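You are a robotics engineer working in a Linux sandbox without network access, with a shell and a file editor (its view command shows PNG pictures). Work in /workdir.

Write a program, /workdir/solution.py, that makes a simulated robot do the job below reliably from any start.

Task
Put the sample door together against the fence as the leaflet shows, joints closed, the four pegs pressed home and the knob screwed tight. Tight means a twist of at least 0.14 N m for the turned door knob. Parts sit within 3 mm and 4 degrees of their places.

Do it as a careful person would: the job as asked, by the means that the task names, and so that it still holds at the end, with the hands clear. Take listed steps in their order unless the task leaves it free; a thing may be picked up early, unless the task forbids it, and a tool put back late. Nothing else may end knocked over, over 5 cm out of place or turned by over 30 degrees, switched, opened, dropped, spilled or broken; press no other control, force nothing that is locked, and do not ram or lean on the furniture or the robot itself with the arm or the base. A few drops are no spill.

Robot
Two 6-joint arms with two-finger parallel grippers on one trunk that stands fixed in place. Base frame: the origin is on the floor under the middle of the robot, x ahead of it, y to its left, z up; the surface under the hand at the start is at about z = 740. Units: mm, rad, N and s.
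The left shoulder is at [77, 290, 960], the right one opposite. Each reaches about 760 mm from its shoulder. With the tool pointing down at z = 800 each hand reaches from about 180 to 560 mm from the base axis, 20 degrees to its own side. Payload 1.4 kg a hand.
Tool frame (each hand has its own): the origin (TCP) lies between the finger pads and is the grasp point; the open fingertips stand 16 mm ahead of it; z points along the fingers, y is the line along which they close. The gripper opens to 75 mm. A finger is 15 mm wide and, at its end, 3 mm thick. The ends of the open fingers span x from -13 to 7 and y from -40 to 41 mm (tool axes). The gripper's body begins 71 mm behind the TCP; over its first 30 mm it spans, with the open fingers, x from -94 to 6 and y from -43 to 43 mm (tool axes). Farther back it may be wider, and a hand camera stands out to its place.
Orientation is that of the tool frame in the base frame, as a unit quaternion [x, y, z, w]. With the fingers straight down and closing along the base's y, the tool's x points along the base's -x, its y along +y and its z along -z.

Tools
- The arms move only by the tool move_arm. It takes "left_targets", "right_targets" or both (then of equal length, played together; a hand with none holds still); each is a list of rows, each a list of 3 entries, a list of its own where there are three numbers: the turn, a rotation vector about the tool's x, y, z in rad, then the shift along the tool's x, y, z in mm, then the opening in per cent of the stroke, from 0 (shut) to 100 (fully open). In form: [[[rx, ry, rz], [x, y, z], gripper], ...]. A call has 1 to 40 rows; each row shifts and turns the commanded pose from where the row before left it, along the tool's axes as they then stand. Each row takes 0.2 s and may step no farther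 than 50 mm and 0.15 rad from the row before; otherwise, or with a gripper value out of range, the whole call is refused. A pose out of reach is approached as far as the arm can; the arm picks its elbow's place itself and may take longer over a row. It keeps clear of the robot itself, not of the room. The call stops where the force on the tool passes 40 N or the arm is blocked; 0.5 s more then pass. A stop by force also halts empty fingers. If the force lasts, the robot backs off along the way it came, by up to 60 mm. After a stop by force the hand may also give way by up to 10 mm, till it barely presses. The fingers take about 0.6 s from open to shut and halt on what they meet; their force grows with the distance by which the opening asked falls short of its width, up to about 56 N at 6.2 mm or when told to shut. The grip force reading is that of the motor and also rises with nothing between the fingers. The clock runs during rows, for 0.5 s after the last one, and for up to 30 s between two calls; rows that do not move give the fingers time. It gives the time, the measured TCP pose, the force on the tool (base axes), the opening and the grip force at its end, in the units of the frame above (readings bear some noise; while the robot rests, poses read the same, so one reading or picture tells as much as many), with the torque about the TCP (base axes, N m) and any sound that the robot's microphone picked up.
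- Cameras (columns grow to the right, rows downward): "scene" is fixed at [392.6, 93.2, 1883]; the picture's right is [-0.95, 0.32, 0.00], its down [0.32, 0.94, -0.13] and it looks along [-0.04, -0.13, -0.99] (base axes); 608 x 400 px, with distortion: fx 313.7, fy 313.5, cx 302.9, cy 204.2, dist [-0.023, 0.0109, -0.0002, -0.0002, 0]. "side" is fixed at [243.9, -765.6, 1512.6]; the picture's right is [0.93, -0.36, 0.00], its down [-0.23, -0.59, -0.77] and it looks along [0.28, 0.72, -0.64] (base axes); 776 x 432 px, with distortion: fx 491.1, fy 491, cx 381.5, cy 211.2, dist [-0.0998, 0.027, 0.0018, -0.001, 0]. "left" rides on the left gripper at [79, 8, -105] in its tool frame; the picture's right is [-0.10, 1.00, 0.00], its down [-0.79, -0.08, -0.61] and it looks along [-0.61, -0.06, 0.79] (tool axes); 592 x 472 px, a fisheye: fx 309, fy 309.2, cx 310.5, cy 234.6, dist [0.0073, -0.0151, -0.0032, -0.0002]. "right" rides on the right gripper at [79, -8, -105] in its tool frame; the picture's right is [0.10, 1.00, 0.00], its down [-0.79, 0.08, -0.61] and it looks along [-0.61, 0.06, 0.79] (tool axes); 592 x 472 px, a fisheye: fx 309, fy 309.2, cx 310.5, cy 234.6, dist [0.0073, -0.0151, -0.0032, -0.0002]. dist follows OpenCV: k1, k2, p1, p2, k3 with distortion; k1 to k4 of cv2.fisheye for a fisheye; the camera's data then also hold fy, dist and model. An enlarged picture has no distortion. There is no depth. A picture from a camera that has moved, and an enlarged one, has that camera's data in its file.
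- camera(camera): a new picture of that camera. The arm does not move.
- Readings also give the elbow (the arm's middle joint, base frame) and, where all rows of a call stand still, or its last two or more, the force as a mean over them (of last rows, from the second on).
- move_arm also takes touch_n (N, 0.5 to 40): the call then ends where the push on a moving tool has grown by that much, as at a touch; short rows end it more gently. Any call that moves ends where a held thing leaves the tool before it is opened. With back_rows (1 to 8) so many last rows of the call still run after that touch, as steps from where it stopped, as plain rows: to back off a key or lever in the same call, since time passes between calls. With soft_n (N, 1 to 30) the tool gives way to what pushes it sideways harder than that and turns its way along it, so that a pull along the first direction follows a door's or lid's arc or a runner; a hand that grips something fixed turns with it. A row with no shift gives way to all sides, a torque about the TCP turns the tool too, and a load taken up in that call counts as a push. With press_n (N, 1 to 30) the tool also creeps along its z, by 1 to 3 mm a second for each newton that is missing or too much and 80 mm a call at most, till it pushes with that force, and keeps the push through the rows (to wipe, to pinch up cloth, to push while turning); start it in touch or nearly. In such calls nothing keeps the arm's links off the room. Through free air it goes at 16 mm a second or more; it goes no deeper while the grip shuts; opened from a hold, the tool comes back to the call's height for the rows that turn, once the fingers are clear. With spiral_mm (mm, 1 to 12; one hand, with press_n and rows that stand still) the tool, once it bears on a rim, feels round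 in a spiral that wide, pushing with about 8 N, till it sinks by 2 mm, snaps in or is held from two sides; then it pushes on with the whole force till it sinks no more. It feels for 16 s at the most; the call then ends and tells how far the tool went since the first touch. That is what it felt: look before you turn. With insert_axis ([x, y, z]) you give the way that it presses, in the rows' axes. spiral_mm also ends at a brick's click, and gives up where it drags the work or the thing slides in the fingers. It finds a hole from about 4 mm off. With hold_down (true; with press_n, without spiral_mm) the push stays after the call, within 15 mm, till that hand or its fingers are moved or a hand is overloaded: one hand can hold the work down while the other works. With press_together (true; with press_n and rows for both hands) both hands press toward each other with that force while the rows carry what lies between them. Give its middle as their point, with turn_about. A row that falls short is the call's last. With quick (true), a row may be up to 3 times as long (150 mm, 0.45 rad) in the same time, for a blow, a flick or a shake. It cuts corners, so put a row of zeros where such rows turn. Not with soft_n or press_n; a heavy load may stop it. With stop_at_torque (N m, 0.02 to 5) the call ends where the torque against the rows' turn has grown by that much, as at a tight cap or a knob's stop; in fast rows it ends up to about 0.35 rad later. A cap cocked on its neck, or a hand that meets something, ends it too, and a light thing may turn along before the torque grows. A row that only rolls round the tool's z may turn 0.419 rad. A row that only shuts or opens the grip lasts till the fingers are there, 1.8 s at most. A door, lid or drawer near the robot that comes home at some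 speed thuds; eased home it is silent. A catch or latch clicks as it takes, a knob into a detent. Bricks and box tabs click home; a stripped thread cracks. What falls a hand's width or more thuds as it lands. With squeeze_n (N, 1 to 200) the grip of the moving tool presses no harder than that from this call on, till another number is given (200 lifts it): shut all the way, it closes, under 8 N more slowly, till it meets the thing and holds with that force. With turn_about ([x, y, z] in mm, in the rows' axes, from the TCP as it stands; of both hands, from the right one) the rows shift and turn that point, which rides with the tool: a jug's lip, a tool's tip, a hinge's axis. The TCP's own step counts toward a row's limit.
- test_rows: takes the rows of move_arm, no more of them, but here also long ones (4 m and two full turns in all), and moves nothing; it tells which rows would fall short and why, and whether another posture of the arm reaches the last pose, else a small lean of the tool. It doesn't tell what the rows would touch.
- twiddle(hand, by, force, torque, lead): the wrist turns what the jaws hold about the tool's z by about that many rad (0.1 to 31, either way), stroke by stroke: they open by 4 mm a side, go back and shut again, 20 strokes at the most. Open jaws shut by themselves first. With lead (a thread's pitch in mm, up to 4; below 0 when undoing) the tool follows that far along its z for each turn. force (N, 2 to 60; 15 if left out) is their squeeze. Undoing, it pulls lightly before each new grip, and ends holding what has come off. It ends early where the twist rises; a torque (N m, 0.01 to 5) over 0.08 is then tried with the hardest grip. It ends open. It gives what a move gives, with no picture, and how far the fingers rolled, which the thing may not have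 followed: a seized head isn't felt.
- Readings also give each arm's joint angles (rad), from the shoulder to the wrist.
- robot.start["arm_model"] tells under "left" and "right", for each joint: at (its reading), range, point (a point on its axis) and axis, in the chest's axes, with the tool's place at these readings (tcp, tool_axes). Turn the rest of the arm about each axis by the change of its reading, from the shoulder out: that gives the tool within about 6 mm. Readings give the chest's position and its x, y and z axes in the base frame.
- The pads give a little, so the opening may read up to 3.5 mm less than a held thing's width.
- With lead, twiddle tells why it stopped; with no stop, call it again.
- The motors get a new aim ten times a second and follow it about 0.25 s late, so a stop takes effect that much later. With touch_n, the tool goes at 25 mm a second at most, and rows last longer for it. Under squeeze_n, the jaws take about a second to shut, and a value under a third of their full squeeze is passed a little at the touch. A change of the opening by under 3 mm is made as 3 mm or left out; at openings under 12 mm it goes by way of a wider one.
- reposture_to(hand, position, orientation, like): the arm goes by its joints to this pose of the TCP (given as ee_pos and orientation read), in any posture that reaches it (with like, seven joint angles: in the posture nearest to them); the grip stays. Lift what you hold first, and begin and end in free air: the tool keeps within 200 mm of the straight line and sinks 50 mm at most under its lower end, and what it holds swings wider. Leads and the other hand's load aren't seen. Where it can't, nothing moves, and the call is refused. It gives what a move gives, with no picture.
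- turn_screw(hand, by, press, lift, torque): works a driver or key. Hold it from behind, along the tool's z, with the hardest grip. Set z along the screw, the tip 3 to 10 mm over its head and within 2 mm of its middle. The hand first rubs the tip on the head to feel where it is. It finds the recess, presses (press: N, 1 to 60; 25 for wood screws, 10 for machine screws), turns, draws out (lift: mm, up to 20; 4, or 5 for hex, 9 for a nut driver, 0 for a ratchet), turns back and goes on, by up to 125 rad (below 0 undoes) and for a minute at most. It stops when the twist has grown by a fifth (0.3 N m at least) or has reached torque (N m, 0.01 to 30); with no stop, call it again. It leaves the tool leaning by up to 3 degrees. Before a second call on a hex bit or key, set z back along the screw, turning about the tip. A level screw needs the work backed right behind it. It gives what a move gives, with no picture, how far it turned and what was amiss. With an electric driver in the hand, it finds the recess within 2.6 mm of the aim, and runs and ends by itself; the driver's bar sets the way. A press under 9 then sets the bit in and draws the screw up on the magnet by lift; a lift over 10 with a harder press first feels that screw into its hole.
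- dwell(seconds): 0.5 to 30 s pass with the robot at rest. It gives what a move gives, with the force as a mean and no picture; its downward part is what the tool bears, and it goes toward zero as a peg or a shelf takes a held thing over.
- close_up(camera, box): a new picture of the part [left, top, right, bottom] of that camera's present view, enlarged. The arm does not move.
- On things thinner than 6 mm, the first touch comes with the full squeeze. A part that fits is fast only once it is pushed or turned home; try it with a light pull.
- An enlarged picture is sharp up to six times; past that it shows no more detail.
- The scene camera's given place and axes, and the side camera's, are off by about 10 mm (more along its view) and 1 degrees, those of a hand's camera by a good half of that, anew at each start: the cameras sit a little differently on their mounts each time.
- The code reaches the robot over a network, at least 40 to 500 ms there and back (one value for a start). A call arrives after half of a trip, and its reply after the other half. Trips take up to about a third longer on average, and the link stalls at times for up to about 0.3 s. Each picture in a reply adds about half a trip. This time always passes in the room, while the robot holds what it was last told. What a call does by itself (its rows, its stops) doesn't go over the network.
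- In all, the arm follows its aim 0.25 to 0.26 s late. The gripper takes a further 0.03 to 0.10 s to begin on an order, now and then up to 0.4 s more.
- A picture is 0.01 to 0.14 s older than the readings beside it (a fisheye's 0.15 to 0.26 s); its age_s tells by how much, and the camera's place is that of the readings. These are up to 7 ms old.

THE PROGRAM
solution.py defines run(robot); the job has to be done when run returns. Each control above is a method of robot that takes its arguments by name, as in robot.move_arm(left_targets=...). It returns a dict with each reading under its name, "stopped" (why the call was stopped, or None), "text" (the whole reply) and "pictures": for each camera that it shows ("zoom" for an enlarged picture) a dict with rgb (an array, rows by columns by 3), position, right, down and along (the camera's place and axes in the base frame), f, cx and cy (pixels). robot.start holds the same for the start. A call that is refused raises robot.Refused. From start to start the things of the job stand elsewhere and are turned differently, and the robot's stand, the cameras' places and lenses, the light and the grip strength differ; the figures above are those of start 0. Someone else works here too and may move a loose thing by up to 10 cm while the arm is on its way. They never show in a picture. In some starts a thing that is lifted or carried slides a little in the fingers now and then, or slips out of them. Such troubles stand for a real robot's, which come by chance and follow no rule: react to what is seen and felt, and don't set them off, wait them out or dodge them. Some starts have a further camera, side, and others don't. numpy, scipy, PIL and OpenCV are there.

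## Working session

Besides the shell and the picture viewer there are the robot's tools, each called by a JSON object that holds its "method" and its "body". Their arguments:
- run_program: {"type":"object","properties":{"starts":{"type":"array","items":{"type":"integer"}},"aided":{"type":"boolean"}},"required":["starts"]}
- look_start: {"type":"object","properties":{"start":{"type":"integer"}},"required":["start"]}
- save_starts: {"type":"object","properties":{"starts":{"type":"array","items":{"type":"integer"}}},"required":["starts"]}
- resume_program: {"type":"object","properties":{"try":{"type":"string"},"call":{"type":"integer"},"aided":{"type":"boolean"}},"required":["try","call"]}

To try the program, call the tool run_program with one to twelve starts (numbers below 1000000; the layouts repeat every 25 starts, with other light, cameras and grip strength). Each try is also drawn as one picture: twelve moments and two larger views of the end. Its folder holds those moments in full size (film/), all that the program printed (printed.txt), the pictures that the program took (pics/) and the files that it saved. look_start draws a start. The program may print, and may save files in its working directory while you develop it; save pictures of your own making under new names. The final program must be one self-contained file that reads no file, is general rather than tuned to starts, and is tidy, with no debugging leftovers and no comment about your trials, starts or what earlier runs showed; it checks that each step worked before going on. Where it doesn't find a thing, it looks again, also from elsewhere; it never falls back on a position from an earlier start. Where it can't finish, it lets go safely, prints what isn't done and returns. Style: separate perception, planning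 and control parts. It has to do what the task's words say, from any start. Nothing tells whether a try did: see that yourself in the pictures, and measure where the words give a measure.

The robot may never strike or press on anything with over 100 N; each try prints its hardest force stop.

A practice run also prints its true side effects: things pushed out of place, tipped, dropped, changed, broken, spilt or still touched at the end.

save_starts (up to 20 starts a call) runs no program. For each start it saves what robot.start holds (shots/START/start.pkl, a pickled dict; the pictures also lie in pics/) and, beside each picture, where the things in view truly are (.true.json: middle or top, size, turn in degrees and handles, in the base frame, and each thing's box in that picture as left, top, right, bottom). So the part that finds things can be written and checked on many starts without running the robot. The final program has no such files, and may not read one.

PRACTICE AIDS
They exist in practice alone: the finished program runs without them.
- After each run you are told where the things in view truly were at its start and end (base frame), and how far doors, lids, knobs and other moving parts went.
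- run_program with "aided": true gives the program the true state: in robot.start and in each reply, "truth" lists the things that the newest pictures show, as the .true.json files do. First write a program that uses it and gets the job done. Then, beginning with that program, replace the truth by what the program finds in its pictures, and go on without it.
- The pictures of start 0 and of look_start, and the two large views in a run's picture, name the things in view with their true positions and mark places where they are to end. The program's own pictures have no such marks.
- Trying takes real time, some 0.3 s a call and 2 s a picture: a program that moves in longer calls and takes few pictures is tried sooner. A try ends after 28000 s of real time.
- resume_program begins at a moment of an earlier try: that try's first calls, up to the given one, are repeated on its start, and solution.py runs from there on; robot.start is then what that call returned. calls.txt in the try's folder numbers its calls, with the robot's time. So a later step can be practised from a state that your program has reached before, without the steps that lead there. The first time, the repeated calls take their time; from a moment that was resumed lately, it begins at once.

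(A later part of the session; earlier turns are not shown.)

```bash
cd /workdir && cat src/00_head* src/10_geometry* src/20_models*
```

```text
"""Puts the sample door together against the fence of its kit board."""
import collections
import contextlib
import functools
import itertools
import math

import cv2
import numpy as np
from scipy.linalg import block_diag
from scipy.spatial import ConvexHull, cKDTree
from scipy.spatial.transform import Rotation
from scipy.special import ndtr

# ----------------------------------------------------------------------------
# Geometry (mm, rad; a pose is a 4 x 4 matrix)
# ----------------------------------------------------------------------------

def rotation(vector):
    return Rotation.from_rotvec(np.array(vector, float)).as_matrix()


def rotation_vector(matrix):
    return Rotation.from_matrix(matrix).as_rotvec()


def pose(place=(0, 0, 0), turn=None):
    out = np.eye(4)
    out[:3, 3] = place
    if turn is not None:
        out[:3, :3] = turn
    return out


def flat(x, y, yaw=0.0, z=0.0):
    """A level pose."""
    return pose((x, y, z), rotation((0, 0, yaw)))


def inverse(p):
    return pose(-p[:3, :3].T @ p[:3, 3], p[:3, :3].T)


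def carry(p, points):
    return np.asarray(points, float) @ p[:3, :3].T + p[:3, 3]


def nudge(p, step):
    """Shift a pose and turn it about its own origin, both along the outer axes."""
    return pose(p[:3, 3] + step[:3], rotation(step[3:]) @ p[:3, :3])


def shifted(p, x=0.0, y=0.0, z=0.0):
    return pose(p[:3, 3] + (x, y, z), p[:3, :3])


def gap(a, b):
    """The step that nudges pose a to pose b."""
    return np.r_[b[:3, 3] - a[:3, 3], rotation_vector(b[:3, :3] @ a[:3, :3].T)]


def blend(a, b, share):
    return nudge(a, share * gap(a, b))


def twice(turn):
    """Applies a turn to both halves of a step."""
    return np.kron(np.eye(2), turn)


def yaw_of(p):
    return math.atan2(p[1, 0] - p[0, 1], p[0, 0] + p[1, 1])


def heading(tool):
    """The yaw of a hand that points about down: 0 with the fingers closing along y."""
    return math.atan2(-tool[0, 1], tool[1, 1])


def lean_of(p):
    return math.acos(np.clip(p[2, 2], -1, 1))


def wrap(angle):
    return (angle + math.pi) % (2 * math.pi) - math.pi


def unit(v):
    v = np.asarray(v, float)
    return v / np.maximum(np.linalg.norm(v, axis=-1, keepdims=True), 1e-12)


def spread(shift, turn_deg, lift=None, lean_deg=None):
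    """Standard deviations of a pose: sideways, upward, leaning and about the vertical."""
    lift = shift if lift is None else lift
    lean = math.radians(turn_deg if lean_deg is None else lean_deg)
    return np.array([shift, shift, lift, lean, lean, math.radians(turn_deg)])


# ----------------------------------------------------------------------------
# Perception: what the things look like
#
# Places are given in the kit's frame: the origin lies in the middle of the kit
# board's top, x points at the fence, y to the left and z up.
# ----------------------------------------------------------------------------

PINE, CEDAR, WALNUT, FELT, BLACK, STEEL, UNKNOWN, TABLE, DESK_MAT = range(9)

KIT_HALF = np.array([147.5, 430.0])
KIT_HEIGHT = 17.0
TABLE_HEIGHT = 740.0
FENCE_X = 131.0
HOLDER_Y = -375.0
HOLDER_XS = (5.0, 43.0, 81.0, 119.0)
THICKNESS = 18.0
HOLE_INSET = 6.0
HOLE_Y = 110.0
PEG_LENGTH = 35.0
PEG_FOOT = 2.0
STUD_TOP = 29.0
KNOB_HEIGHT = 28.0
FLAT_PARTS = ("grooved stile", "tongued stile", "rail", "board")
ROUND_PARTS = ("peg", "knob")


class Solid:
    """A convex piece of one material."""

    def __init__(self, corners, material):
        self.corners = np.array(corners, float)
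        self.material = material
        hull = ConvexHull(self.corners)
        _, first, face = np.unique(hull.equations.round(4) + 0.0, axis=0,
                                   return_index=True, return_inverse=True)
        face = face.ravel()
        self.planes = hull.equations[first]
        self.edges = sorted({tuple(sorted(set(hull.simplices[a]) & set(hull.simplices[b])))
                             for a, neighbours in enumerate(hull.neighbors)
                             for b in neighbours if face[a] != face[b]})


class Shape:
    """Convex pieces and round marks (x, y, z, radius), with points along all their edges."""

    def __init__(self, solids, marks=(), step=2.5):
        self.solids = solids
        points, tangents = [], []
        for solid in solids:
            for a, b in solid.edges:
                run = solid.corners[b] - solid.corners[a]
                length = np.linalg.norm(run)
                count = max(1, int(length / step)) if length > 1 else 0
                points += [solid.corners[a] + run * (k + 0.5) / count for k in range(count)]
                tangents += [run / length] * count
        plain = len(points)
        for x, y, z, radius in marks:
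            for angle in np.arange(12) * math.pi / 6:
                points.append((x + radius * math.cos(angle), y + radius * math.sin(angle), z))
                tangents.append((-math.sin(angle), math.cos(angle), 0))
        self.points = np.array(points)
        self.tangents = np.array(tangents)
        self.marked = np.arange(len(points)) >= plain
        self.corners = np.vstack([solid.corners for solid in solids])
        self.low = self.corners.min(axis=0)
        self.high = self.corners.max(axis=0)
        self.middle = (self.low + self.high) / 2


def box(xs, ys, zs):
    return list(itertools.product(xs, ys, zs))


def both(value):
    return (-value, value)


def mirrored(corners, x=1, y=1):
    return np.array(corners, float) * (x, y, 1)


def turned(profile, sides=20):
    """Corners of a round piece, from its (radius, height) profile."""
    angles = np.arange(sides) * 2 * math.pi / sides
    grow = 2 / (1 + math.cos(math.pi / sides))
    return [(grow * r * math.cos(a), grow * r * math.sin(a), z) for r, z in profile for a in angles]


def kit_shape():
    x, y = KIT_HALF
    solids = [Solid(box(both(x), both(y), (-16, -0.05)), PINE),
              Solid(box(both(x - 0.4), both(y - 0.4), (-1, 0)), FELT),
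              Solid(box((FENCE_X, 145), both(146), (0, 14)), PINE),
              Solid(box((-10, 134), (HOLDER_Y - 15, HOLDER_Y + 15), (0, 14)), PINE)]
    solids += [Solid(box((102, FENCE_X), (131 * side, 146 * side), (0, 14)), PINE) for side in both(1)]
    screws = [(a, b * side, 14, 3) for side in both(1) for a, b in ((138.5, 90), (108, 138.5), (126, 138.5))]
    return Shape(solids, screws, step=4)


def stile_shape(tongued):
    """Long along y. The mortises open toward +x in the tongued stile, toward -x in the grooved one."""
    slot = (5.4, 12.6)
    pieces = [box(both(19), both(130), (0, slot[0])), box(both(19), both(130), (slot[1], THICKNESS)),
              box(both(19), (122.4, 130), slot), box(both(19), (-130, -122.4), slot),
              box((-19, -9), both(122.4), slot), box((-9, 19 if tongued else 12), both(97.6), slot)]
    facing = 1 if tongued else -1
    solids = [Solid(mirrored(piece, x=facing), PINE) for piece in pieces]
    if tongued:
        solids.append(Solid(box((19, 22.5), both(91), (6, 12)) + box((24,), both(91), (7.5, 10.5)), PINE))
        solids.append(Solid(turned([(2, THICKNESS), (2, STUD_TOP - 0.6), (1.4, STUD_TOP)], 12), STEEL))
    return Shape(solids, [(facing * HOLE_INSET, y, THICKNESS, 4.25) for y in both(HOLE_Y)])


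def rail_shape():
    """Long along x, with the groove toward +y."""
    tenon = box((72, 96), (-11, 13), (6, 12)) + box((99,), (-9, 11), (7.5, 10.5))
    pieces = [box(both(72), both(19), (0, 5.2)), box(both(72), both(19), (12.8, THICKNESS)),
              box(both(72), (-19, 13), (5.2, 12.8)), tenon, mirrored(tenon, x=-1)]
    return Shape([Solid(piece, PINE) for piece in pieces], [(x, 1, 12, 4.7) for x in both(85)])


def board_shape():
    """Long along y, with the tongue toward +x."""
    def face(inner, shoulder, outer):
        return (box(both(18), both(90.5), (inner, shoulder)) + box(both(16.8), both(91.7), (inner, shoulder))
                + box(both(16.5), both(91.7), (outer,)))
    tongue = box((-12, 21.5), both(96.6), (6, 12)) + box((23,), both(95.1), (7.5, 10.5))
    return Shape([Solid(piece, CEDAR) for piece in (face(12.6, 16.5, THICKNESS), face(5.4, 1.5, 0), tongue)])


@functools.lru_cache(maxsize=None)
def finger_shape(opening):
    """Both fingers, in the tool's frame."""
    tip = box((-6.1, 6.5), (-0.6, 1.9), (16,))
    kink = box((-29.5, 7.1), (0.2, 6.3), (-11.4,))
    root = box((-67.5, 7.2), (3.2, 23), (-52,))
    return Shape([Solid(mirrored(np.add(piece, (0, opening / 2, 0)), y=side), BLACK)
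                  for piece in (tip + kink, kink + root) for side in both(1)], step=1.5)


SHAPES = {
    "kit": kit_shape(),
    "grooved stile": stile_shape(False),
    "tongued stile": stile_shape(True),
    "rail": rail_shape(),
    "board": board_shape(),
    "peg": Shape([Solid(turned([(3.4, 0), (4, 0.6), (4, PEG_LENGTH - 0.6), (3.4, PEG_LENGTH)], 16), WALNUT)]),
    "knob": Shape([Solid(turned([(11, 0), (11, 12.5)]), WALNUT),
                   Solid(turned([(11, 12.5), (15.5, 16), (15.5, 25), (12, KNOB_HEIGHT)]), WALNUT)]),
    "palm": Shape([Solid(box((-110, 14), both(70), (-110, -54)), BLACK)], step=500),
}


class Body:
    """A shape at a pose, and how far that pose may be off (in its own axes)."""

    def __init__(self, kind, place, doubt=None, shape=None):
        self.kind = kind
        self.shape = shape or SHAPES[kind]
        self.pose = place
        self.doubt = doubt

    @property
    def middle(self):
        return carry(self.pose, self.shape.middle)

    @property
    def bottom(self):
        return carry(self.pose, self.shape.corners)[:, 2].min()

    @property
    def covariance(self):
        axes = twice(self.pose[:3, :3])
        return axes * self.doubt ** 2 @ axes.T


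def cast(bodies, origin, directions):
    """What rays meet first: distance, index of the body, material and the surface's normal."""
    count = len(directions)
    reach = np.full(count, 1e5)
    owner = np.full(count, -1)
    material = np.full(count, UNKNOWN)
    normal = np.tile((0.0, 0.0, 1.0), (count, 1))
    for index, body in enumerate(bodies):
        start = carry(inverse(body.pose), origin)
        local = directions @ body.pose[:3, :3]
        local[local == 0] = 1e-9
        low, high = (body.shape.low - start) / local, (body.shape.high - start) / local
        near = np.flatnonzero(np.minimum(low, high).max(axis=1) < np.maximum(low, high).min(axis=1))
        for solid in body.shape.solids if len(near) else ():
            slope = local[near] @ solid.planes[:, :3].T
            slope[slope == 0] = 1e-9
            distance = -(solid.planes[:, :3] @ start + solid.planes[:, 3]) / slope
            entries = np.where(slope < 0, distance, -np.inf)
            entry = entries.max(axis=1)
            hit = (entry > 0) & (entry < np.where(slope > 0, distance, np.inf).min(axis=1)) & (entry < reach[near])
            rays = near[hit]
            reach[rays], owner[rays], material[rays] = entry[hit], index, solid.material
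            normal[rays] = solid.planes[entries[hit].argmax(axis=1), :3] @ body.pose[:3, :3].T
    return reach, owner, material, normal


def depth_in(body, points):
    """How deep points lie in a body; below 0, at least how far outside."""
    local = carry(inverse(body.pose), points)
    return np.max([-(local @ solid.planes[:, :3].T + solid.planes[:, 3]).max(axis=-1)
                   for solid in body.shape.solids], axis=0)
```

```bash
cd /workdir && cat src/30_vision*
```

```text
# ----------------------------------------------------------------------------
# Perception: fitting the shapes to a picture
# ----------------------------------------------------------------------------

# Brightness, red over blue and red over green (logarithms, against the felt),
# each with its spread, for lit and for shaded faces.
TONES = {
    PINE: (((0.55, 0.3, 0.16), (0.22, 0.06, 0.03)), ((-0.1, 0.42, 0.2), (0.35, 0.1, 0.05))),
    CEDAR: (((0.1, 0.75, 0.47), (0.25, 0.13, 0.08)), ((-0.6, 0.8, 0.5), (0.35, 0.16, 0.09))),
    WALNUT: (((-0.15, 0.4, 0.3), (0.2, 0.09, 0.045)), ((-0.85, 0.53, 0.34), (0.35, 0.13, 0.07))),
    FELT: (((0, 0, 0), (0.25, 0.06, 0.04)), ((-0.4, 0.04, 0.02), (0.3, 0.08, 0.045))),
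    BLACK: (((-0.65, 0.11, 0.11), (0.25, 0.08, 0.05)), ((-1.1, 0.2, 0.16), (0.3, 0.16, 0.09))),
    STEEL: (((0.2, 0.05, 0.08), (1.0, 1.0, 1.0)),),
    UNKNOWN: (((0.2, 0.2, 0.15), (0.7, 0.3, 0.18)),),
    TABLE: (((0.45, 0.44, 0.245), (0.25, 0.07, 0.035)),),
    DESK_MAT: (((-0.25, 0.0, -0.12), (0.25, 0.07, 0.045)),),
}
LIT_TONES = np.array([TONES[material][0][0] for material in sorted(TONES)])
TO_TONE = np.array([[1 / 3, 1 / 3, 1 / 3], [1, 0, -1], [1, -1, 0]], np.float32)
WHITE = math.log(255 + 6)
FISHEYE_RADIUS = 312
EDGE_NOISE = 1.5


def sample(image, pixels):
    """Interpolated values of an image at an array of (column, row) places."""
    places = pixels.reshape(-1, 2).astype(np.float32)
    padded = np.vstack([places, np.zeros((-len(places) % 1024 + 1024, 2), np.float32)]).reshape(-1, 1024, 2)
    values = cv2.remap(image, padded, None, cv2.INTER_LINEAR, borderMode=cv2.BORDER_REPLICATE)
    return values.reshape(-1, *image.shape[2:])[:len(places)].reshape(*pixels.shape[:-1], *image.shape[2:])


def stated_pose(picture):
    axes = np.stack([picture["right"], picture["down"], picture["along"]], axis=1)
    return pose(picture["position"], Rotation.from_matrix(axes).as_matrix())


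class View:
    """A picture with its lens, the camera's pose and that pose's covariance.

    Riders are bodies that move with the camera, such as the fingers and what they hold.
    """

    def __init__(self, picture, place, covariance, riders=()):
        self.rgb = np.asarray(picture["rgb"])[..., :3].astype(np.float32)
        self.size = np.array(self.rgb.shape[1::-1])
        self.focus = np.array([picture["f"], picture.get("fy", picture["f"])])
        self.centre = np.array([picture["cx"], picture["cy"]])
        self.distortion = picture.get("dist")
        self.fisheye = picture.get("model") == "fisheye"
        self.pose = place
        self.covariance = covariance
        self.riders = list(riders)
        self.smooth = cv2.GaussianBlur(self.rgb, (0, 0), 0.6)
        self.tone = np.log(self.smooth + 6) @ TO_TONE.T
        self.felt = None
        self.belief = {}

    def move(self, place):
        change = place @ inverse(self.pose)
        for rider in self.riders:
            rider.pose = change @ rider.pose
        self.pose = place
        return change

    def pixels(self, points):
        local = carry(inverse(self.pose), points)
        across, ahead, k = local[..., :2], local[..., 2:], self.distortion
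        if self.fisheye:
            radius = np.maximum(np.linalg.norm(across, axis=-1, keepdims=True), 1e-9)
            angle = np.arctan2(radius, ahead)
            bent = angle * np.polyval([*k[::-1], 1], np.minimum(angle, 1.3) ** 2)
            return across * bent / radius * self.focus + self.centre
        plane = np.clip(across / np.maximum(ahead, 1e-3), -1.5, 1.5)
        if k is not None:
            x, y = plane[..., 0], plane[..., 1]
            square = x * x + y * y
            scale = 1 + square * (k[0] + square * (k[1] + square * k[4]))
            plane = np.stack([x * scale + 2 * k[2] * x * y + k[3] * (square + 2 * x * x),
                              y * scale + k[2] * (square + 2 * y * y) + 2 * k[3] * x * y], axis=-1)
        return plane * self.focus + self.centre

    def shows(self, pixels, margin=4):
        inside = np.all((pixels > margin) & (pixels < self.size - 1 - margin), axis=-1)
        if self.fisheye:
            inside &= np.linalg.norm(pixels - self.centre, axis=-1) < FISHEYE_RADIUS - margin
        return inside

    def rays(self, pixels):
        """Directions through about these pixels."""
        plane = (pixels - self.centre) / self.focus
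        radius = np.linalg.norm(plane, axis=-1, keepdims=True)
        ahead = radius / np.tan(np.maximum(radius, 1e-6)) if self.fisheye else np.ones_like(radius)
        return unit(np.concatenate([plane, ahead], axis=-1)) @ self.pose[:3, :3].T

    def slopes(self, points):
        """How the pixels of points change as these move along x, y and z."""
        here = self.pixels(points)
        return np.stack([(self.pixels(points + 0.01 * axis) - here) / 0.01 for axis in np.eye(3)], axis=-1)

    def grid(self, bodies, low, high, count):
        """What a grid of rays in a box of pixels meets: points, index of the body, material."""
        low, high = np.maximum(low, 0), np.minimum(high, self.size)
        stride = max(1.0, math.sqrt(np.prod(np.maximum(high - low, 1)) / count))
        columns, rows = np.meshgrid(np.arange(low[0], high[0], stride), np.arange(low[1], high[1], stride))
        pixels = np.stack([columns.ravel(), rows.ravel()], axis=-1)
        rays = self.rays(pixels[self.shows(pixels)])
        reach, owner, material, _ = cast(bodies, self.pose[:3, 3], rays)
        return self.pose[:3, 3] + rays * reach[:, None], owner, material

    def exposed(self, kinds):
        """A material's tones, and what becomes of the lit one where the picture is too bright for it."""
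        mean, width = np.array(kinds[0])
        bright = np.linalg.solve(TO_TONE, self.felt + mean + (0.12, 0, 0))
        if bright.max() <= WHITE:
            return kinds
        glaring = TO_TONE @ np.minimum(bright, WHITE) - self.felt
        return (*kinds, (glaring, width + 0.25 * np.abs(glaring - mean)))

    def balance(self, bodies, fallback=None):
        """Take the felt's colour from where it should show, and judge each pixel's material by it."""
        points, _, material = self.grid(bodies, np.zeros(2), self.size, 3000)
        self.felt = fallback
        if (material == FELT).sum() > 150 or (fallback is None and (material == FELT).any()):
            tones = sample(self.tone, self.pixels(points[material == FELT]))
            cool = tones[tones[:, 2] <= np.median(tones[:, 2]) + 0.04]
            self.felt = np.median(cool, axis=0)
        if self.felt is None:
            self.felt = np.median(self.tone.reshape(-1, 3), axis=0)
        tone = cv2.GaussianBlur(self.tone, (0, 0), 0.8) - np.float32(self.felt)
        likelihood = dict.fromkeys(TONES, 0)
        for material, kinds in TONES.items():
            for mean, width in self.exposed(kinds):
                misfit = np.square((tone - np.float32(mean)) / np.float32(width)) @ np.full(3, -0.5, np.float32)
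                likelihood[material] += np.exp(misfit) / np.float32(np.prod(width))
        total = sum(likelihood.values()) + 1e-6
        self.belief = {material: value / total for material, value in likelihood.items()}


def motion(points, pivot):
    """How points move as a pose about the pivot is nudged: one 3 x 6 matrix each."""
    turning = np.stack([np.cross(axis, points - pivot) for axis in np.eye(3)], axis=-1)
    return np.concatenate([np.broadcast_to(np.eye(3), turning.shape), turning], axis=-1)


def best_step(view, points, maps, layer, pivot, covariance, sign):
    """The likeliest nudge that lays points on high values of their maps (cross-entropy search)."""
    random = np.random.default_rng(0)
    prior = np.linalg.inv(covariance)
    step, cloud = np.zeros(6), covariance
    for size in (900, 400, 300, 200, 200, 150, 150):
        change = nudge(pose(pivot), step) @ pose(-pivot)
        moved = carry(change if sign > 0 else inverse(change), points)
        slopes = sign * view.slopes(moved) @ motion(moved, pivot + step[:3])
        trials = random.multivariate_normal(np.zeros(6), cloud, size)
        offsets = (trials @ slopes.reshape(-1, 6).T).reshape(size, -1, 2)
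        blur = float(np.clip(0.25 * offsets.std(axis=0).mean(), 0.6, 8))
        pixels = view.pixels(moved) + offsets
        score = np.zeros(size)
        for index in np.unique(layer):
            chosen = pixels[:, layer == index]
            values = sample(cv2.GaussianBlur(maps[index], (0, 0), blur), chosen)
            score += np.where(view.shows(chosen, 0), values, 0.5).sum(axis=1)
        steps = step + trials
        score = score / len(points) - 0.002 * np.einsum("ni,ij,nj->n", steps, prior, steps)
        elite = steps[np.argsort(-score)[:max(15, size // 20)]]
        step, cloud = elite.mean(axis=0), 1.3 * np.cov(elite.T) + 0.1 * cloud
    return step


def thinned(groups, count):
    """Indices of about count points from each of several boolean selections."""
    random = np.random.default_rng(0)
    return np.concatenate([random.permutation(np.flatnonzero(group))[:count] for group in groups])


def place_camera(view, bodies):
    """Move the camera roughly to where the colours of the picture match the bodies."""
    points, owner, material = view.grid(bodies, np.zeros(2), view.size, 9000)
    fixed = np.isin(owner, [index for index, body in enumerate(bodies) if body not in view.riders])
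    wood = fixed & (material < FELT)
    chosen = thinned([wood, fixed & (material == FELT)], 600)
    if wood.sum() > 20:
        hidden = view.belief[BLACK] * 0.5
        maps = {kind: view.belief[kind] + hidden for kind in range(BLACK)}
        step = best_step(view, points[chosen], maps, material[chosen], view.pose[:3, 3], view.covariance, -1)
        view.move(nudge(view.pose, step))


def surroundings(view, bodies, body, border, count=2500):
    """Points on a body and round its outline as the view has them, and which are which."""
    outline = view.pixels(carry(body.pose, body.shape.points))
    points, owner, material = view.grid(bodies, outline.min(axis=0) - border, outline.max(axis=0) + border, count)
    own = body.shape.solids[0].material
    index = bodies.index(body)
    if not len(points):
        return points, np.zeros(0, bool), np.zeros(0, bool)
    rim, nearest = cKDTree(outline).query(view.pixels(points))
    hiding = [i for i, other in enumerate(bodies) if other.kind in ("fingers", "palm")]
    around = (owner != index) & (material != own) & (rim < border) & ~np.isin(owner, hiding)
    eye = view.pose[:3, 3]
    depth = np.linalg.norm(carry(body.pose, body.shape.points[nearest]) - eye, axis=1)
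    points = np.where(around[:, None], eye + unit(points - eye) * depth[:, None], points)
    return points, (owner == index) & (material == own), around


def pixel_doubt(view, points, pivot, covariance):
    slopes = view.slopes(points) @ motion(points, pivot)
    return float(np.sqrt(np.median(np.einsum("nik,kl,nil->n", slopes, covariance, slopes))))


def place_body(view, bodies, body):
    """Move a doubtful body roughly to where the picture shows its colour."""
    covariance = body.covariance
    corners = carry(body.pose, body.shape.points)
    corners = corners[view.shows(view.pixels(corners))]
    doubt = pixel_doubt(view, corners, body.pose[:3, 3], covariance) if len(corners) > 10 else 0
    if doubt < 2:
        return
    points, inside, around = surroundings(view, bodies, body, float(np.clip(1.5 * doubt, 6, 25)))
    if inside.sum() > 20:
        chosen = thinned([inside, around], 350)
        belief = view.belief[body.shape.solids[0].material]
        step = best_step(view, points[chosen], [1 - belief, belief], inside[chosen].astype(int),
                         body.pose[:3, 3], covariance, 1)
        body.pose = nudge(body.pose, step)


def standing_out(view, bodies, body):
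    """By how much more a body's colour shows on it than round it, from 0 to 1; None if it is out of sight."""
    points, inside, around = surroundings(view, bodies, body, 7, 1500)
    if inside.sum() < 12:
        return None
    belief = sample(view.belief[body.shape.solids[0].material], view.pixels(points))
    return float(max(0.0, belief[inside].mean() - belief[around].sum() / max(around.sum(), 1)))


def expected_tone(bodies, eye, rays):
    """The tone, distance and material that rays should meet."""
    reach, owner, material, normal = cast(bodies, eye, rays)
    light = 0.5 + 0.5 * np.clip(normal[:, 2], 0, 1)
    for index in np.unique(owner[material <= CEDAR]):
        chosen = np.flatnonzero(owner == index)
        spots = eye + rays[chosen] * reach[chosen, None] + 0.4 * normal[chosen]
        covered = depth_in(bodies[index], spots[None] + np.array([[[0, 0, 4]], [[0, 0, 8.5]]])).max(axis=0) > 0
        light[chosen[covered]] = 0.25
    tone = LIT_TONES[material]
    tone[:, 0] += np.log(light)
    return tone, reach, material


class Edges:
    """The points of the bodies' edges that a view should show, with the step in tone across each."""

    def __init__(self, view, bodies, wanted):
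        eye = view.pose[:3, 3]
        found = []
        for index, body in enumerate(bodies):
            if body in wanted:
                points = carry(body.pose, body.shape.points)
                ahead = (points - eye) @ view.pose[:3, 2] > 20
                chosen = np.flatnonzero(view.shows(view.pixels(points), 6) & ahead)
                found.append((np.full(len(chosen), index), body.shape.points[chosen], points[chosen],
                              body.shape.tangents[chosen] @ body.pose[:3, :3].T, body.shape.marked[chosen]))
        owner, local, points, tangents, marked = (np.concatenate(column) for column in zip(*found))
        sight = points - eye
        distance = np.linalg.norm(sight, axis=1)
        across = np.cross(unit(sight), tangents)
        near = cast(bodies, eye, unit(sight))[0] > distance - 1.5
        keep = near & (np.linalg.norm(across, axis=1) > 0.25)
        owner, local, sight, across, distance, marked = (
            column[keep] for column in (owner, local, sight, unit(across), distance, marked))
        (tone_a, reach_a, kind_a), (tone_b, reach_b, kind_b) = (
            expected_tone(bodies, eye, unit(sight + side * across)) for side in (0.25, -0.25))
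        self.contrast = tone_a - tone_b
        strength = np.linalg.norm(self.contrast, axis=1)
        self.unsigned = marked | ((np.maximum(kind_a, kind_b) >= STEEL) & (kind_a != BLACK) & (kind_b != BLACK))
        self.strength = np.where(self.unsigned, 0.4, strength)
        slack = np.array([4.0 if body.kind in ROUND_PARTS else 1.5 for body in bodies])[owner]
        keep = (np.abs(np.minimum(reach_a, reach_b) - distance) < slack) & (marked | (strength > 0.12))
        keep &= (kind_a != BLACK) | (kind_b != BLACK)
        self.owner, self.local, self.across = owner[keep], local[keep], across[keep]
        self.contrast, self.unsigned, self.strength = self.contrast[keep], self.unsigned[keep], self.strength[keep]
        self.marked = marked[keep]

    def points(self, bodies):
        points = np.empty_like(self.local)
        for index in np.unique(self.owner):
            points[self.owner == index] = carry(bodies[index].pose, self.local[self.owner == index])
        return points

    def agreement(self, view, points):
        """How well the picture's tone steps as the edges should, if they lie at these points: from 0 to 1 each."""
        pixels = view.pixels(points)
        normal = 1.2 * unit(view.pixels(points + 0.1 * self.across) - pixels)
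        step = sample(view.tone, pixels + normal) - sample(view.tone, pixels - normal)
        fitting = np.where(self.unsigned, np.linalg.norm(step, axis=-1), (step * unit(self.contrast)).sum(axis=-1))
        return np.clip(fitting / (0.5 * self.strength), 0, 1) * view.shows(pixels)

    def match(self, view, points, radius):
        """For each point: pixels per mm across its edge, how far off the picture's edge lies, and if one is there."""
        slopes = view.slopes(points)
        sight = points - view.pose[:3, 3]
        along = unit(np.einsum("nij,nj->ni", slopes, np.cross(self.across, sight)))
        normal = along[:, ::-1] * (-1, 1)
        normal *= np.sign(np.einsum("ni,nij,nj->n", normal, slopes, self.across))[:, None]
        steps = np.arange(-radius - 1, radius + 1.01, 0.5)
        lines = view.pixels(points)[:, None] + steps[:, None] * normal[:, None]
        tone, colour = (np.gradient(sum(sample(image, lines + side * along[:, None]) for side in (-1, 0, 1)), axis=1)
                        * 2 / 3 for image in (view.tone, view.smooth))
        steep = np.linalg.norm(colour, axis=2)
        fitting = np.where(self.unsigned[:, None], 0.7 * np.linalg.norm(tone, axis=2),
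                           np.einsum("nki,ni->nk", tone, unit(self.contrast)))
        peak = (steep[:, 1:-1] >= steep[:, :-2]) & (steep[:, 1:-1] > steep[:, 2:])
        merit = np.minimum(fitting[:, 1:-1], 0.25 * self.strength[:, None]) * np.exp(-(steps[1:-1] / radius) ** 2)
        best = np.where(peak, merit, 0).argmax(axis=1) + 1
        rows = np.arange(len(best))
        before, top, after = steep[rows, best - 1], steep[rows, best], steep[rows, best + 1]
        offset = steps[best] + 0.25 * (before - after) / np.minimum(before - 2 * top + after, -1e-6)
        there = peak[rows, best - 1] & (fitting[rows, best] > 0.015 + 0.04 * self.strength)
        return np.einsum("ni,nij->nj", normal, slopes), np.clip(offset, -radius - 1, radius + 1), there


def slide(view, bodies, body):
    """Shift a body along its length if the edges across it are clearly met better elsewhere."""
    size = body.shape.high - body.shape.low
    axis = body.pose[:3, size.argmax()]
    edges = Edges(view, bodies, [body])
    crossing = np.abs(edges.across @ axis) > 0.2
    shifts = np.linspace(-1, 1, 161) * (6 + 0.1 * size.max())
    scores = edges.agreement(view, edges.points(bodies) + shifts[:, None, None] * axis)[:, crossing].sum(axis=1)
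    if scores.max() > 1.3 * scores[np.abs(shifts) < 1].max() + 2:
        body.pose = shifted(body.pose, *(shifts[scores.argmax()] * axis))


class Fit:
    """Moves the camera and the doubtful bodies till their edges lie on the picture's.

    Afterwards it holds the camera's covariance, each moved body's doubt, and
    for each body how many edge points it has in view and the share that was met.
    """

    def __init__(self, view, bodies, wanted, priors, radii=(7, 4, 2.5, 2)):
        free = [body for body in wanted if body.doubt is not None]
        priors = dict(priors)
        information = block_diag(*(np.linalg.inv(item.covariance) for item in [view] + free))
        for turn, radius in enumerate(radii):
            if turn % 2 == 0:
                edges = Edges(view, bodies, wanted)
            points = edges.points(bodies)
            gain, offset, there = edges.match(view, points, radius)
            rows = np.zeros((len(points), len(information)))
            fixed = np.isin(edges.owner, [i for i, body in enumerate(bodies) if body not in view.riders])
            rows[fixed, :6] = -np.einsum("ni,nij->nj", gain[fixed], motion(points[fixed], view.pose[:3, 3]))
            for slot, body in enumerate(free, 1):
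                own = edges.owner == bodies.index(body)
                rows[own, 6 * slot:6 * slot + 6] = np.einsum("ni,nij->nj", gain[own], motion(points[own], body.pose[:3, 3]))
            drift = np.concatenate([gap(priors.get(item, item.pose), item.pose) for item in [view] + free])
            step = np.zeros(len(information))
            for width in np.geomspace(radius / 2, radius / 4, 6):
                weight = there * np.minimum(edges.strength / 0.6, 1) / (1 + ((offset - rows @ step) / width) ** 2) ** 2
                normal = rows.T @ (rows * weight[:, None]) / EDGE_NOISE ** 2 + information
                step = np.linalg.solve(normal, rows.T @ (weight * offset) / EDGE_NOISE ** 2 - information @ drift)
            for slot, item in enumerate([view] + free):
                priors.setdefault(item, item.pose)
                if slot:
                    item.pose = nudge(item.pose, step[6 * slot:6 * slot + 6])
            change = view.move(nudge(view.pose, step[:6]))
            priors.update({rider: change @ priors[rider] for rider in view.riders if rider in priors})
        covariance = np.linalg.inv(normal)
        met = there & (np.abs(offset - rows @ step) < 0.8)
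        self.covariance = covariance[:6, :6]
        axes = block_diag(np.eye(6), *(twice(body.pose[:3, :3]) for body in free))
        self.doubts = dict(zip(free, np.sqrt(np.diag(axes.T @ covariance @ axes)).reshape(-1, 6)[1:]))
        self.counts = {body: int((edges.owner == bodies.index(body)).sum()) for body in wanted}
        self.shares = {body: met[edges.owner == bodies.index(body)].sum() / max(self.counts[body], 1) for body in wanted}
        votes = np.where(met, 1, -1) * np.where(edges.marked, 3, 1)
        self.evidence = {body: int(votes[edges.owner == bodies.index(body)].sum()) for body in wanted}
        self.count = int(fixed.sum())
        self.share = met[fixed].sum() / max(self.count, 1)


def hand_bodies(tool, opening):
    return [Body("fingers", tool, shape=finger_shape(round(opening * 4) / 4)), Body("palm", tool)]


def fit_mount(picture, mount, covariance, opening, felt):
    """Where a hand's camera truly sits in the tool's frame, judged by the outline of the fingers."""
    view = View(picture, mount, covariance)
    bodies = hand_bodies(np.eye(4), opening)
    view.balance([], felt)
    points, inside, around = surroundings(view, bodies, bodies[0], 22, 9000)
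    chosen = thinned([inside, around], 600)
    maps = [1 - view.belief[BLACK], view.belief[BLACK]]
    view.move(nudge(mount, best_step(view, points[chosen], maps, inside[chosen].astype(int),
                                     mount[:3, 3], covariance, -1)))
    return view, Fit(view, bodies, bodies[:1], {view: mount})
```

```bash
cd /workdir && cat src/35_search* src/38_bench*
```

```text
# ----------------------------------------------------------------------------
# Perception: finding things
# ----------------------------------------------------------------------------

LOOSE_PARTS = {"grooved stile": 1, "tongued stile": 1, "rail": 2, "board": 4, "knob": 1, "peg": 4}
SEARCH_HALF = KIT_HALF + (130, 150)
FOUND = 0.4
FIXED_CAMERA = np.diag(spread(0.01, 0.001) ** 2)


def level_doubt(shift, turn_deg):
    """The doubt of a thing that is known to stand squarely on something level."""
    return spread(shift, turn_deg, 0.05, 0.03)


def ground(bodies, points):
    """The height of whatever lies highest at these places."""
    sky = np.array([0, 0, 5e4])
    rays = unit(points.reshape(-1, 3) * (1, 1, 0) - sky)
    reach = cast(bodies, sky, rays)[0]
    return np.maximum(sky[2] + reach * rays[:, 2], -KIT_HEIGHT).reshape(points.shape[:-1])


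def resting(kind, x, y, yaw, bodies):
    """How a thing with its middle over (x, y) would lie on the kit, the table and these bodies."""
    shape = SHAPES[kind]
    if kind not in FLAT_PARTS:
        height = float(ground(bodies, np.array([x, y, 0.0])))
        return Body(kind, flat(x, y, yaw, height), level_doubt(3, 0.01))
    sole = shape.corners[shape.corners[:, 2] < 0.1]
    xs, ys = (np.linspace(low, high, int((high - low) / 6) + 2) for low, high in zip(sole.min(0)[:2], sole.max(0)[:2]))
    sole = np.array(box(xs, ys, (0,))) - (0, 0, THICKNESS / 2)
    rolls, pitches = np.radians(np.arange(-39, 40, 3)), np.radians(np.arange(-12, 12.1, 1.5))
    leans = [(a, b, 0) for a in rolls for b in pitches] if len(xs) > len(ys) else [(b, a, 0) for a in rolls for b in pitches]
    turns = rotation((0, 0, yaw)) @ rotation(leans)
    points = np.einsum("kij,nj->kni", turns, sole) + (x, y, 0)
    heights = (ground(bodies, points) - points[..., 2]).max(axis=1)
    best = np.argmin(heights + np.linalg.norm(leans, axis=1))
    place = pose((x, y, heights[best]), turns[best]) @ pose((0, 0, -THICKNESS / 2))
    near_edge = abs(np.max(np.abs((x, y)) - KIT_HALF)) < 6
    sure = lean_of(place) < 0.01 and not near_edge
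    return Body(kind, place, level_doubt(3, 2) if sure else spread(4, 3, 4, 9))


def plan_view(views, bodies, material, height, cell):
    """A map from above of where the views show a material that none of the bodies accounts for."""
    xs, ys = (np.arange(-half, half, cell) for half in SEARCH_HALF)
    points = np.stack(np.meshgrid(xs, ys, [height], indexing="ij"), axis=-1).reshape(-1, 3)
    total, count = np.zeros(len(points)), np.full(len(points), 1e-6)
    for view in views:
        pixels = view.pixels(points)
        shown = np.flatnonzero(view.shows(pixels))
        belief = sample(view.belief[material], pixels[shown])
        likely = belief > 0.1
        eye = view.pose[:3, 3]
        met = cast(bodies + view.riders, eye, unit(points[shown[likely]] - eye))[2]
        belief[likely] *= ~np.isin(met, (material, BLACK))
        total[shown] += belief
        count[shown] += 1
    return (total / count).reshape(len(xs), len(ys)).astype(np.float32)


def stencil(shape, place, cell, border):
    """Weights that take the mean over a shape's outline from above, less the mean of a border round it."""
    half = int((np.linalg.norm(shape.high - shape.low) / 2 + border) / cell) + 2
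    inside = np.zeros((2 * half + 1,) * 2, np.uint8)
    for solid in shape.solids:
        corners = (carry(place, solid.corners)[:, 1::-1] / cell + half) * 16
        cv2.fillConvexPoly(inside, cv2.convexHull(corners.round().astype(np.int32)), 1, shift=4)
    away = cv2.distanceTransform(1 - inside, cv2.DIST_L2, 3) * cell
    rim = (away > 0.3 * border) & (away <= border)
    return (inside / inside.sum() - rim / rim.sum()).astype(np.float32)


def peaks(chart, cell, shape, lying, yaws, border, count):
    """The best places (score, x, y, yaw) for a shape on a map."""
    scores = np.array([cv2.filter2D(chart, -1, stencil(shape, flat(0, 0, yaw) @ lying, cell, border),
                                    borderType=cv2.BORDER_CONSTANT) for yaw in yaws])
    best = scores.max(axis=0)
    found = []
    for _ in range(count):
        i, j = np.unravel_index(best.argmax(), best.shape)
        found.append((best[i, j], i * cell - SEARCH_HALF[0], j * cell - SEARCH_HALF[1], yaws[scores[:, i, j].argmax()]))
        cv2.circle(best, (int(j), int(i)), int(25 / cell), -1.0, -1)
    return found


def find_kit(picture, guess):
    """A view of the kit from a fixed camera, found from a guess of the kit's pose in the base frame."""
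    kit = Body("kit", np.eye(4))
    view = View(picture, inverse(guess) @ stated_pose(picture), np.diag(spread(20, 1.0) ** 2))
    view.balance([kit])
    chart = sum(plan_view([view], [], material, 0, 5) for material in (FELT, PINE, CEDAR))
    score, x, y, yaw = peaks(chart, 5, kit.shape, np.eye(4), np.radians(np.arange(-20, 21, 2)), 25, 1)[0]
    view.move(inverse(flat(x, y, yaw)) @ view.pose)
    view.balance([kit])
    view.covariance = about_origin(view.pose, np.diag(spread(6, 1.0, 12, 1.0) ** 2))
    Fit(view, [kit], [kit], {}, (5, 4, 3, 2))
    return view if score > 0.3 else None


def about_origin(place, covariance):
    """The covariance of a pose that rides on a frame with the given covariance."""
    lever = np.vstack([motion(place[None, :3, 3], np.zeros(3))[0], np.eye(6)[3:]])
    return lever @ covariance @ lever.T + FIXED_CAMERA


def examine(view, bodies, body):
    """Fit one body to a view whose camera is known. Tells how well it fits, from 0 to 1."""
    covariance, view.covariance = view.covariance, FIXED_CAMERA
    everything = bodies + view.riders + [body] * (body not in bodies)
    prior = body.pose
    place_body(view, everything, body)
    fit = Fit(view, everything, [body], {body: prior}, (4, 3, 2))
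    view.covariance = covariance
    return fit.shares[body] * math.sqrt(standing_out(view, everything, body) or 0.0)


def clearest(views, point):
    return min(views, key=lambda view: np.max(np.abs(view.pixels(point) / view.size - 0.5)))


def reversed_body(body):
    """A flat part turned end for end in its place."""
    return Body(body.kind, body.pose @ flat(0, 0, math.pi), body.doubt)


def guesses(views, bodies, kind, count):
    """Poses in which a missing thing may lie, by the outline of its colour."""
    shape = SHAPES[kind]
    material = shape.solids[0].material
    yaws = np.radians(np.arange(0, 180, 5))
    if kind in FLAT_PARTS:
        chart = plan_view(views, bodies, material, THICKNESS - 4, 2.5)
        for score, x, y, yaw in peaks(chart, 2.5, shape, np.eye(4), yaws, 12, count):
            if score > 0.25:
                options = [resting(kind, x, y, yaw, bodies[:1])]
                if any(overlap(options[0], other) for other in bodies[1:]):
                    options.append(resting(kind, x, y, yaw, bodies))
                yield options + [reversed_body(option) for option in options]
        return
    chart = plan_view(views, bodies, material, shape.high[0], 1.5)
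    lying = pose((0, 0, shape.high[0]), rotation((0, math.pi / 2, 0))) @ pose(-shape.middle)
    for score, x, y, yaw in peaks(chart, 1.5, shape, lying, yaws[::3], 8, count):
        if score > 0.2:
            eye = clearest(views, np.array([x, y, 0])).pose[:3, 3]
            foot = eye + (np.array([x, y, shape.high[0]]) - eye) * (eye[2] - shape.middle[2]) / (eye[2] - shape.high[0])
            upright = resting(kind, foot[0], foot[1], 0, bodies)
            height = float(ground(bodies, np.array([x, y, 0.0])))
            yield [upright] + [Body(kind, flat(x, y, yaw + turn, height) @ lying, spread(2.5, 8))
                               for turn in (0, math.pi)]


def overlap(body, other):
    """Whether two bodies claim the same room."""
    if np.linalg.norm(body.middle - other.middle) < 6:
        return True
    core = body.middle + 0.6 * (carry(body.pose, body.shape.points) - body.middle)
    return depth_in(other, core).max() > 2


def search(views, bodies, kind, missing):
    """Find up to so many things of a kind that the bodies don't account for."""
    rated = []
    for options in guesses(views, bodies, kind, missing + 2):
        view = clearest(views, options[0].middle)
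        rated.append(max(((examine(view, bodies, body), body) for body in options), key=lambda pair: pair[0]))
    found = []
    for score, body in sorted(rated, key=lambda pair: -pair[0]):
        if score > FOUND and not any(overlap(body, other) for other in found):
            found.append(body)
    return found[:missing]

# ----------------------------------------------------------------------------
# Perception: keeping track of the bench
# ----------------------------------------------------------------------------

LIKELY_KIT = flat(485, -30, 0, TABLE_HEIGHT + KIT_HEIGHT)
LEAST_DOUBT = level_doubt(0.3, 0.12)
STILL_THERE = 0.28


class Trouble(Exception):
    """A step didn't work out."""


def is_level(body):
    return body.doubt[3] < 0.01


def is_upright(place):
    return lean_of(place) < 0.4


def trued(place):
    """A round thing's pose. If it lies, it is rolled about its own axis till its x points down."""
    if is_upright(place) or place[2, 2] < -0.9:
        return place
    across = unit(np.cross((0, 0, 1), place[:3, 2]))
    return pose(place[:3, 3], np.stack([np.cross(across, place[:3, 2]), across, place[:3, 2]], axis=1))


class Bench:
    """Where the kit and its parts are, as the cameras have shown them."""

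    def __init__(self, robot):
        self.robot = robot
        self.kit = Body("kit", np.eye(4))
        self.parts = []
        self.built_in = set()
        self.ties = {}
        self.frame = LIKELY_KIT
        self.felt = {}
        self.stale = True

    @property
    def bodies(self):
        return [self.kit] + self.parts

    def others(self, *parts):
        return [body for body in self.bodies if body not in parts]

    def of_kind(self, kind):
        return [part for part in self.parts if part.kind == kind]

    def missing(self, kind):
        return LOOSE_PARTS[kind] - len(self.of_kind(kind))

    def tie(self, part, host, place):
        """A part that sits fast on another is no longer judged by itself: it goes where its host goes."""
        self.built_in.add(part)
        self.ties[part] = host, inverse(host.pose) @ place
        self.move_tied()

    def move_tied(self):
        for part, (host, place) in self.ties.items():
            part.pose = host.pose @ place

    def unsettle(self):
        """After a push, any part of the door may have moved a little."""
        for part in self.parts:
            if abs(part.middle[1]) < 140:
                part.doubt = np.maximum(part.doubt, level_doubt(1.2, 1))

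    def overview(self):
        """Enlarged views of the kit and the table round it from the scene camera."""
        picture = self.robot.camera(camera="scene")["pictures"]["scene"]
        whole = find_kit(picture, self.frame)
        if whole is None:
            raise Trouble("the kit board doesn't show in the scene camera")
        self.frame = stated_pose(picture) @ inverse(whole.pose)
        views = []
        for y in (-310, 0, 310):
            corners = whole.pixels(np.array(box((-230, 190), (y - 190, y + 190), (0,)), float))
            limits = np.r_[np.maximum(corners.min(axis=0), 0), np.minimum(corners.max(axis=0), whole.size - 1)]
            picture = self.robot.close_up(camera="scene", box=[int(limit) for limit in limits])["pictures"]["zoom"]
            place = inverse(self.frame) @ stated_pose(picture)
            view = View(picture, place, about_origin(place, np.diag(spread(2, 0.2, 4, 0.3) ** 2)))
            view.balance([self.kit], whole.felt)
            Fit(view, self.bodies, [self.kit], {}, (5, 4, 3, 2))
            views.append(view)
        return views

    def survey(self):
        """With both hands empty and out of the way, check the known parts and find the missing ones."""
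        views = self.overview()
        known, self.parts, unsure = self.parts, [], []
        holder = [Body("peg", flat(x, HOLDER_Y, 0, PEG_FOOT), level_doubt(0.5, 0.01)) for x in HOLDER_XS]
        for part in known or [Body("grooved stile", flat(FENCE_X - 19, 0), level_doubt(2, 1))] + holder:
            view, rest = clearest(views, part.middle), [self.kit] + [other for other in known if other is not part]
            seen = Body(part.kind, part.pose, np.maximum(part.doubt, level_doubt(1.5, 1)))
            if part not in self.ties and examine(view, rest, seen) > STILL_THERE:
                if np.linalg.norm(seen.middle - part.middle) > 2:
                    part.pose, part.doubt = seen.pose, seen.doubt
                self.parts.append(part)
            elif part in self.built_in:
                self.parts.append(part)
            elif (standing_out(view, rest + [part], part) or 0) > 0.4:
                unsure.append(part)
        self.move_tied()
        self.find_missing(views)
        for part in unsure:
            if self.missing(part.kind) and not any(overlap(part, other) for other in self.parts):
                self.parts.append(part)
        self.stale = False

    def find_missing(self, views):
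        for kind in LOOSE_PARTS:
            if self.missing(kind):
                self.parts += search(views, self.bodies, kind, self.missing(kind))

    def hand_view(self, arm):
        """A picture from a hand, set where the arm's calibration has it."""
        picture = arm.picture()
        if arm.mount is None:
            rough = View(picture, arm.tool @ arm.stated_mount, None)
            rough.balance(self.bodies + hand_bodies(arm.tool, arm.opening))
            arm.mount = fit_mount(picture, arm.stated_mount, np.diag(spread(6, 0.4) ** 2), arm.opening, rough.felt)[0].pose
        camera, covariance = arm.calibration.expect(arm.joints, arm.play, arm.mount)
        view = View(picture, camera, covariance, hand_bodies(arm.tool, arm.opening))
        if arm.held:
            arm.held.pose = arm.tool @ arm.hold
            view.riders.append(arm.held)
        view.balance(self.bodies + view.riders, self.felt.get(arm.side))
        return view

    def align(self, view, unsure):
        """Fit a hand's camera, and the parts, to its picture."""
        bodies = self.bodies + view.riders
        wanted = [body for body in bodies if body.kind not in ("fingers", "palm") and body not in self.ties]
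        priors = {item: item.pose for item in [view] + wanted}
        ahead = carry(view.pose, [[0, 0, 150]])
        if pixel_doubt(view, ahead, view.pose[:3, 3], view.covariance) > 5:
            place_camera(view, bodies)
            view.balance(bodies, view.felt)
            priors.update({rider: rider.pose for rider in view.riders})
        for body in unsure:
            place_body(view, bodies, body)
        return Fit(view, bodies, wanted, priors)

    def look(self, arm, *unsure):
        """Look through a hand's camera. This corrects the arm's calibration, the parts in view and the one held."""
        view = self.hand_view(arm)
        unsure = [*unsure, arm.held] if arm.held else unsure
        before = {body: body.pose for body in self.parts + view.riders}
        expected, covariance = view.pose, view.covariance
        for widening in (1, 3, 8):
            view.covariance = covariance * widening ** 2
            fit = self.align(view, unsure)
            if fit.share > 0.4:
                break
            view.pose = expected
            for body, place in before.items():
                body.pose = place
        else:
            raise Trouble(f"the kit doesn't show as expected in the {arm.side} camera")
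        arm.calibration.learn(view.pose, fit.covariance)
        self.felt[arm.side] = view.felt
        if arm.held:
            if arm.held.kind in ROUND_PARTS and arm.held.doubt[2] > 1:
                eye, distance = view.pose[:3, 3], np.linalg.norm((arm.hold - arm.mount)[:3, 3])
                arm.held.pose = pose(eye + distance * unit(arm.held.pose[:3, 3] - eye), arm.held.pose[:3, :3])
            arm.hold = inverse(view.pose @ inverse(arm.mount)) @ arm.held.pose
        for part in (part for part in self.parts if part not in self.ties):
            if fit.counts[part] > 100 and fit.shares[part] < 0.4:
                self.follow(view, part, fit.shares[part])
            elif fit.shares[part] > 0.3 and is_level(part):
                part.doubt = np.maximum(fit.doubts[part], LEAST_DOUBT)
        self.move_tied()
        return view, fit

    def follow(self, view, part, share):
        """Look near by for a part that fits badly where it was."""
        seen = Body(part.kind, part.pose, np.maximum(part.doubt, level_doubt(6, 3)))
        score = examine(view, self.others(part), seen)
        if score > max(FOUND, share + 0.1):
            part.pose, part.doubt = seen.pose, np.maximum(part.doubt, level_doubt(1, 0.5))
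        elif share < 0.2:
            self.stale = True

    def inspect(self, arm, part):
        """Look at a part before touching it: is it there, and which way round?"""
        part.doubt = np.maximum(part.doubt, level_doubt(2, 1.5))
        view, _ = self.look(arm, part)
        options = [Body(part.kind, part.pose, np.maximum(part.doubt, level_doubt(2, 1.5)))]
        if part.kind in FLAT_PARTS:
            options.append(reversed_body(options[0]))
        scores = [examine(view, self.others(part), option) for option in options]
        if max(scores) < STILL_THERE:
            raise Trouble(f"the {part.kind} isn't where it was")
        if scores[-1] > scores[0]:
            part.pose = options[-1].pose
        if part.kind in ROUND_PARTS:
            part.pose = trued(part.pose)
```

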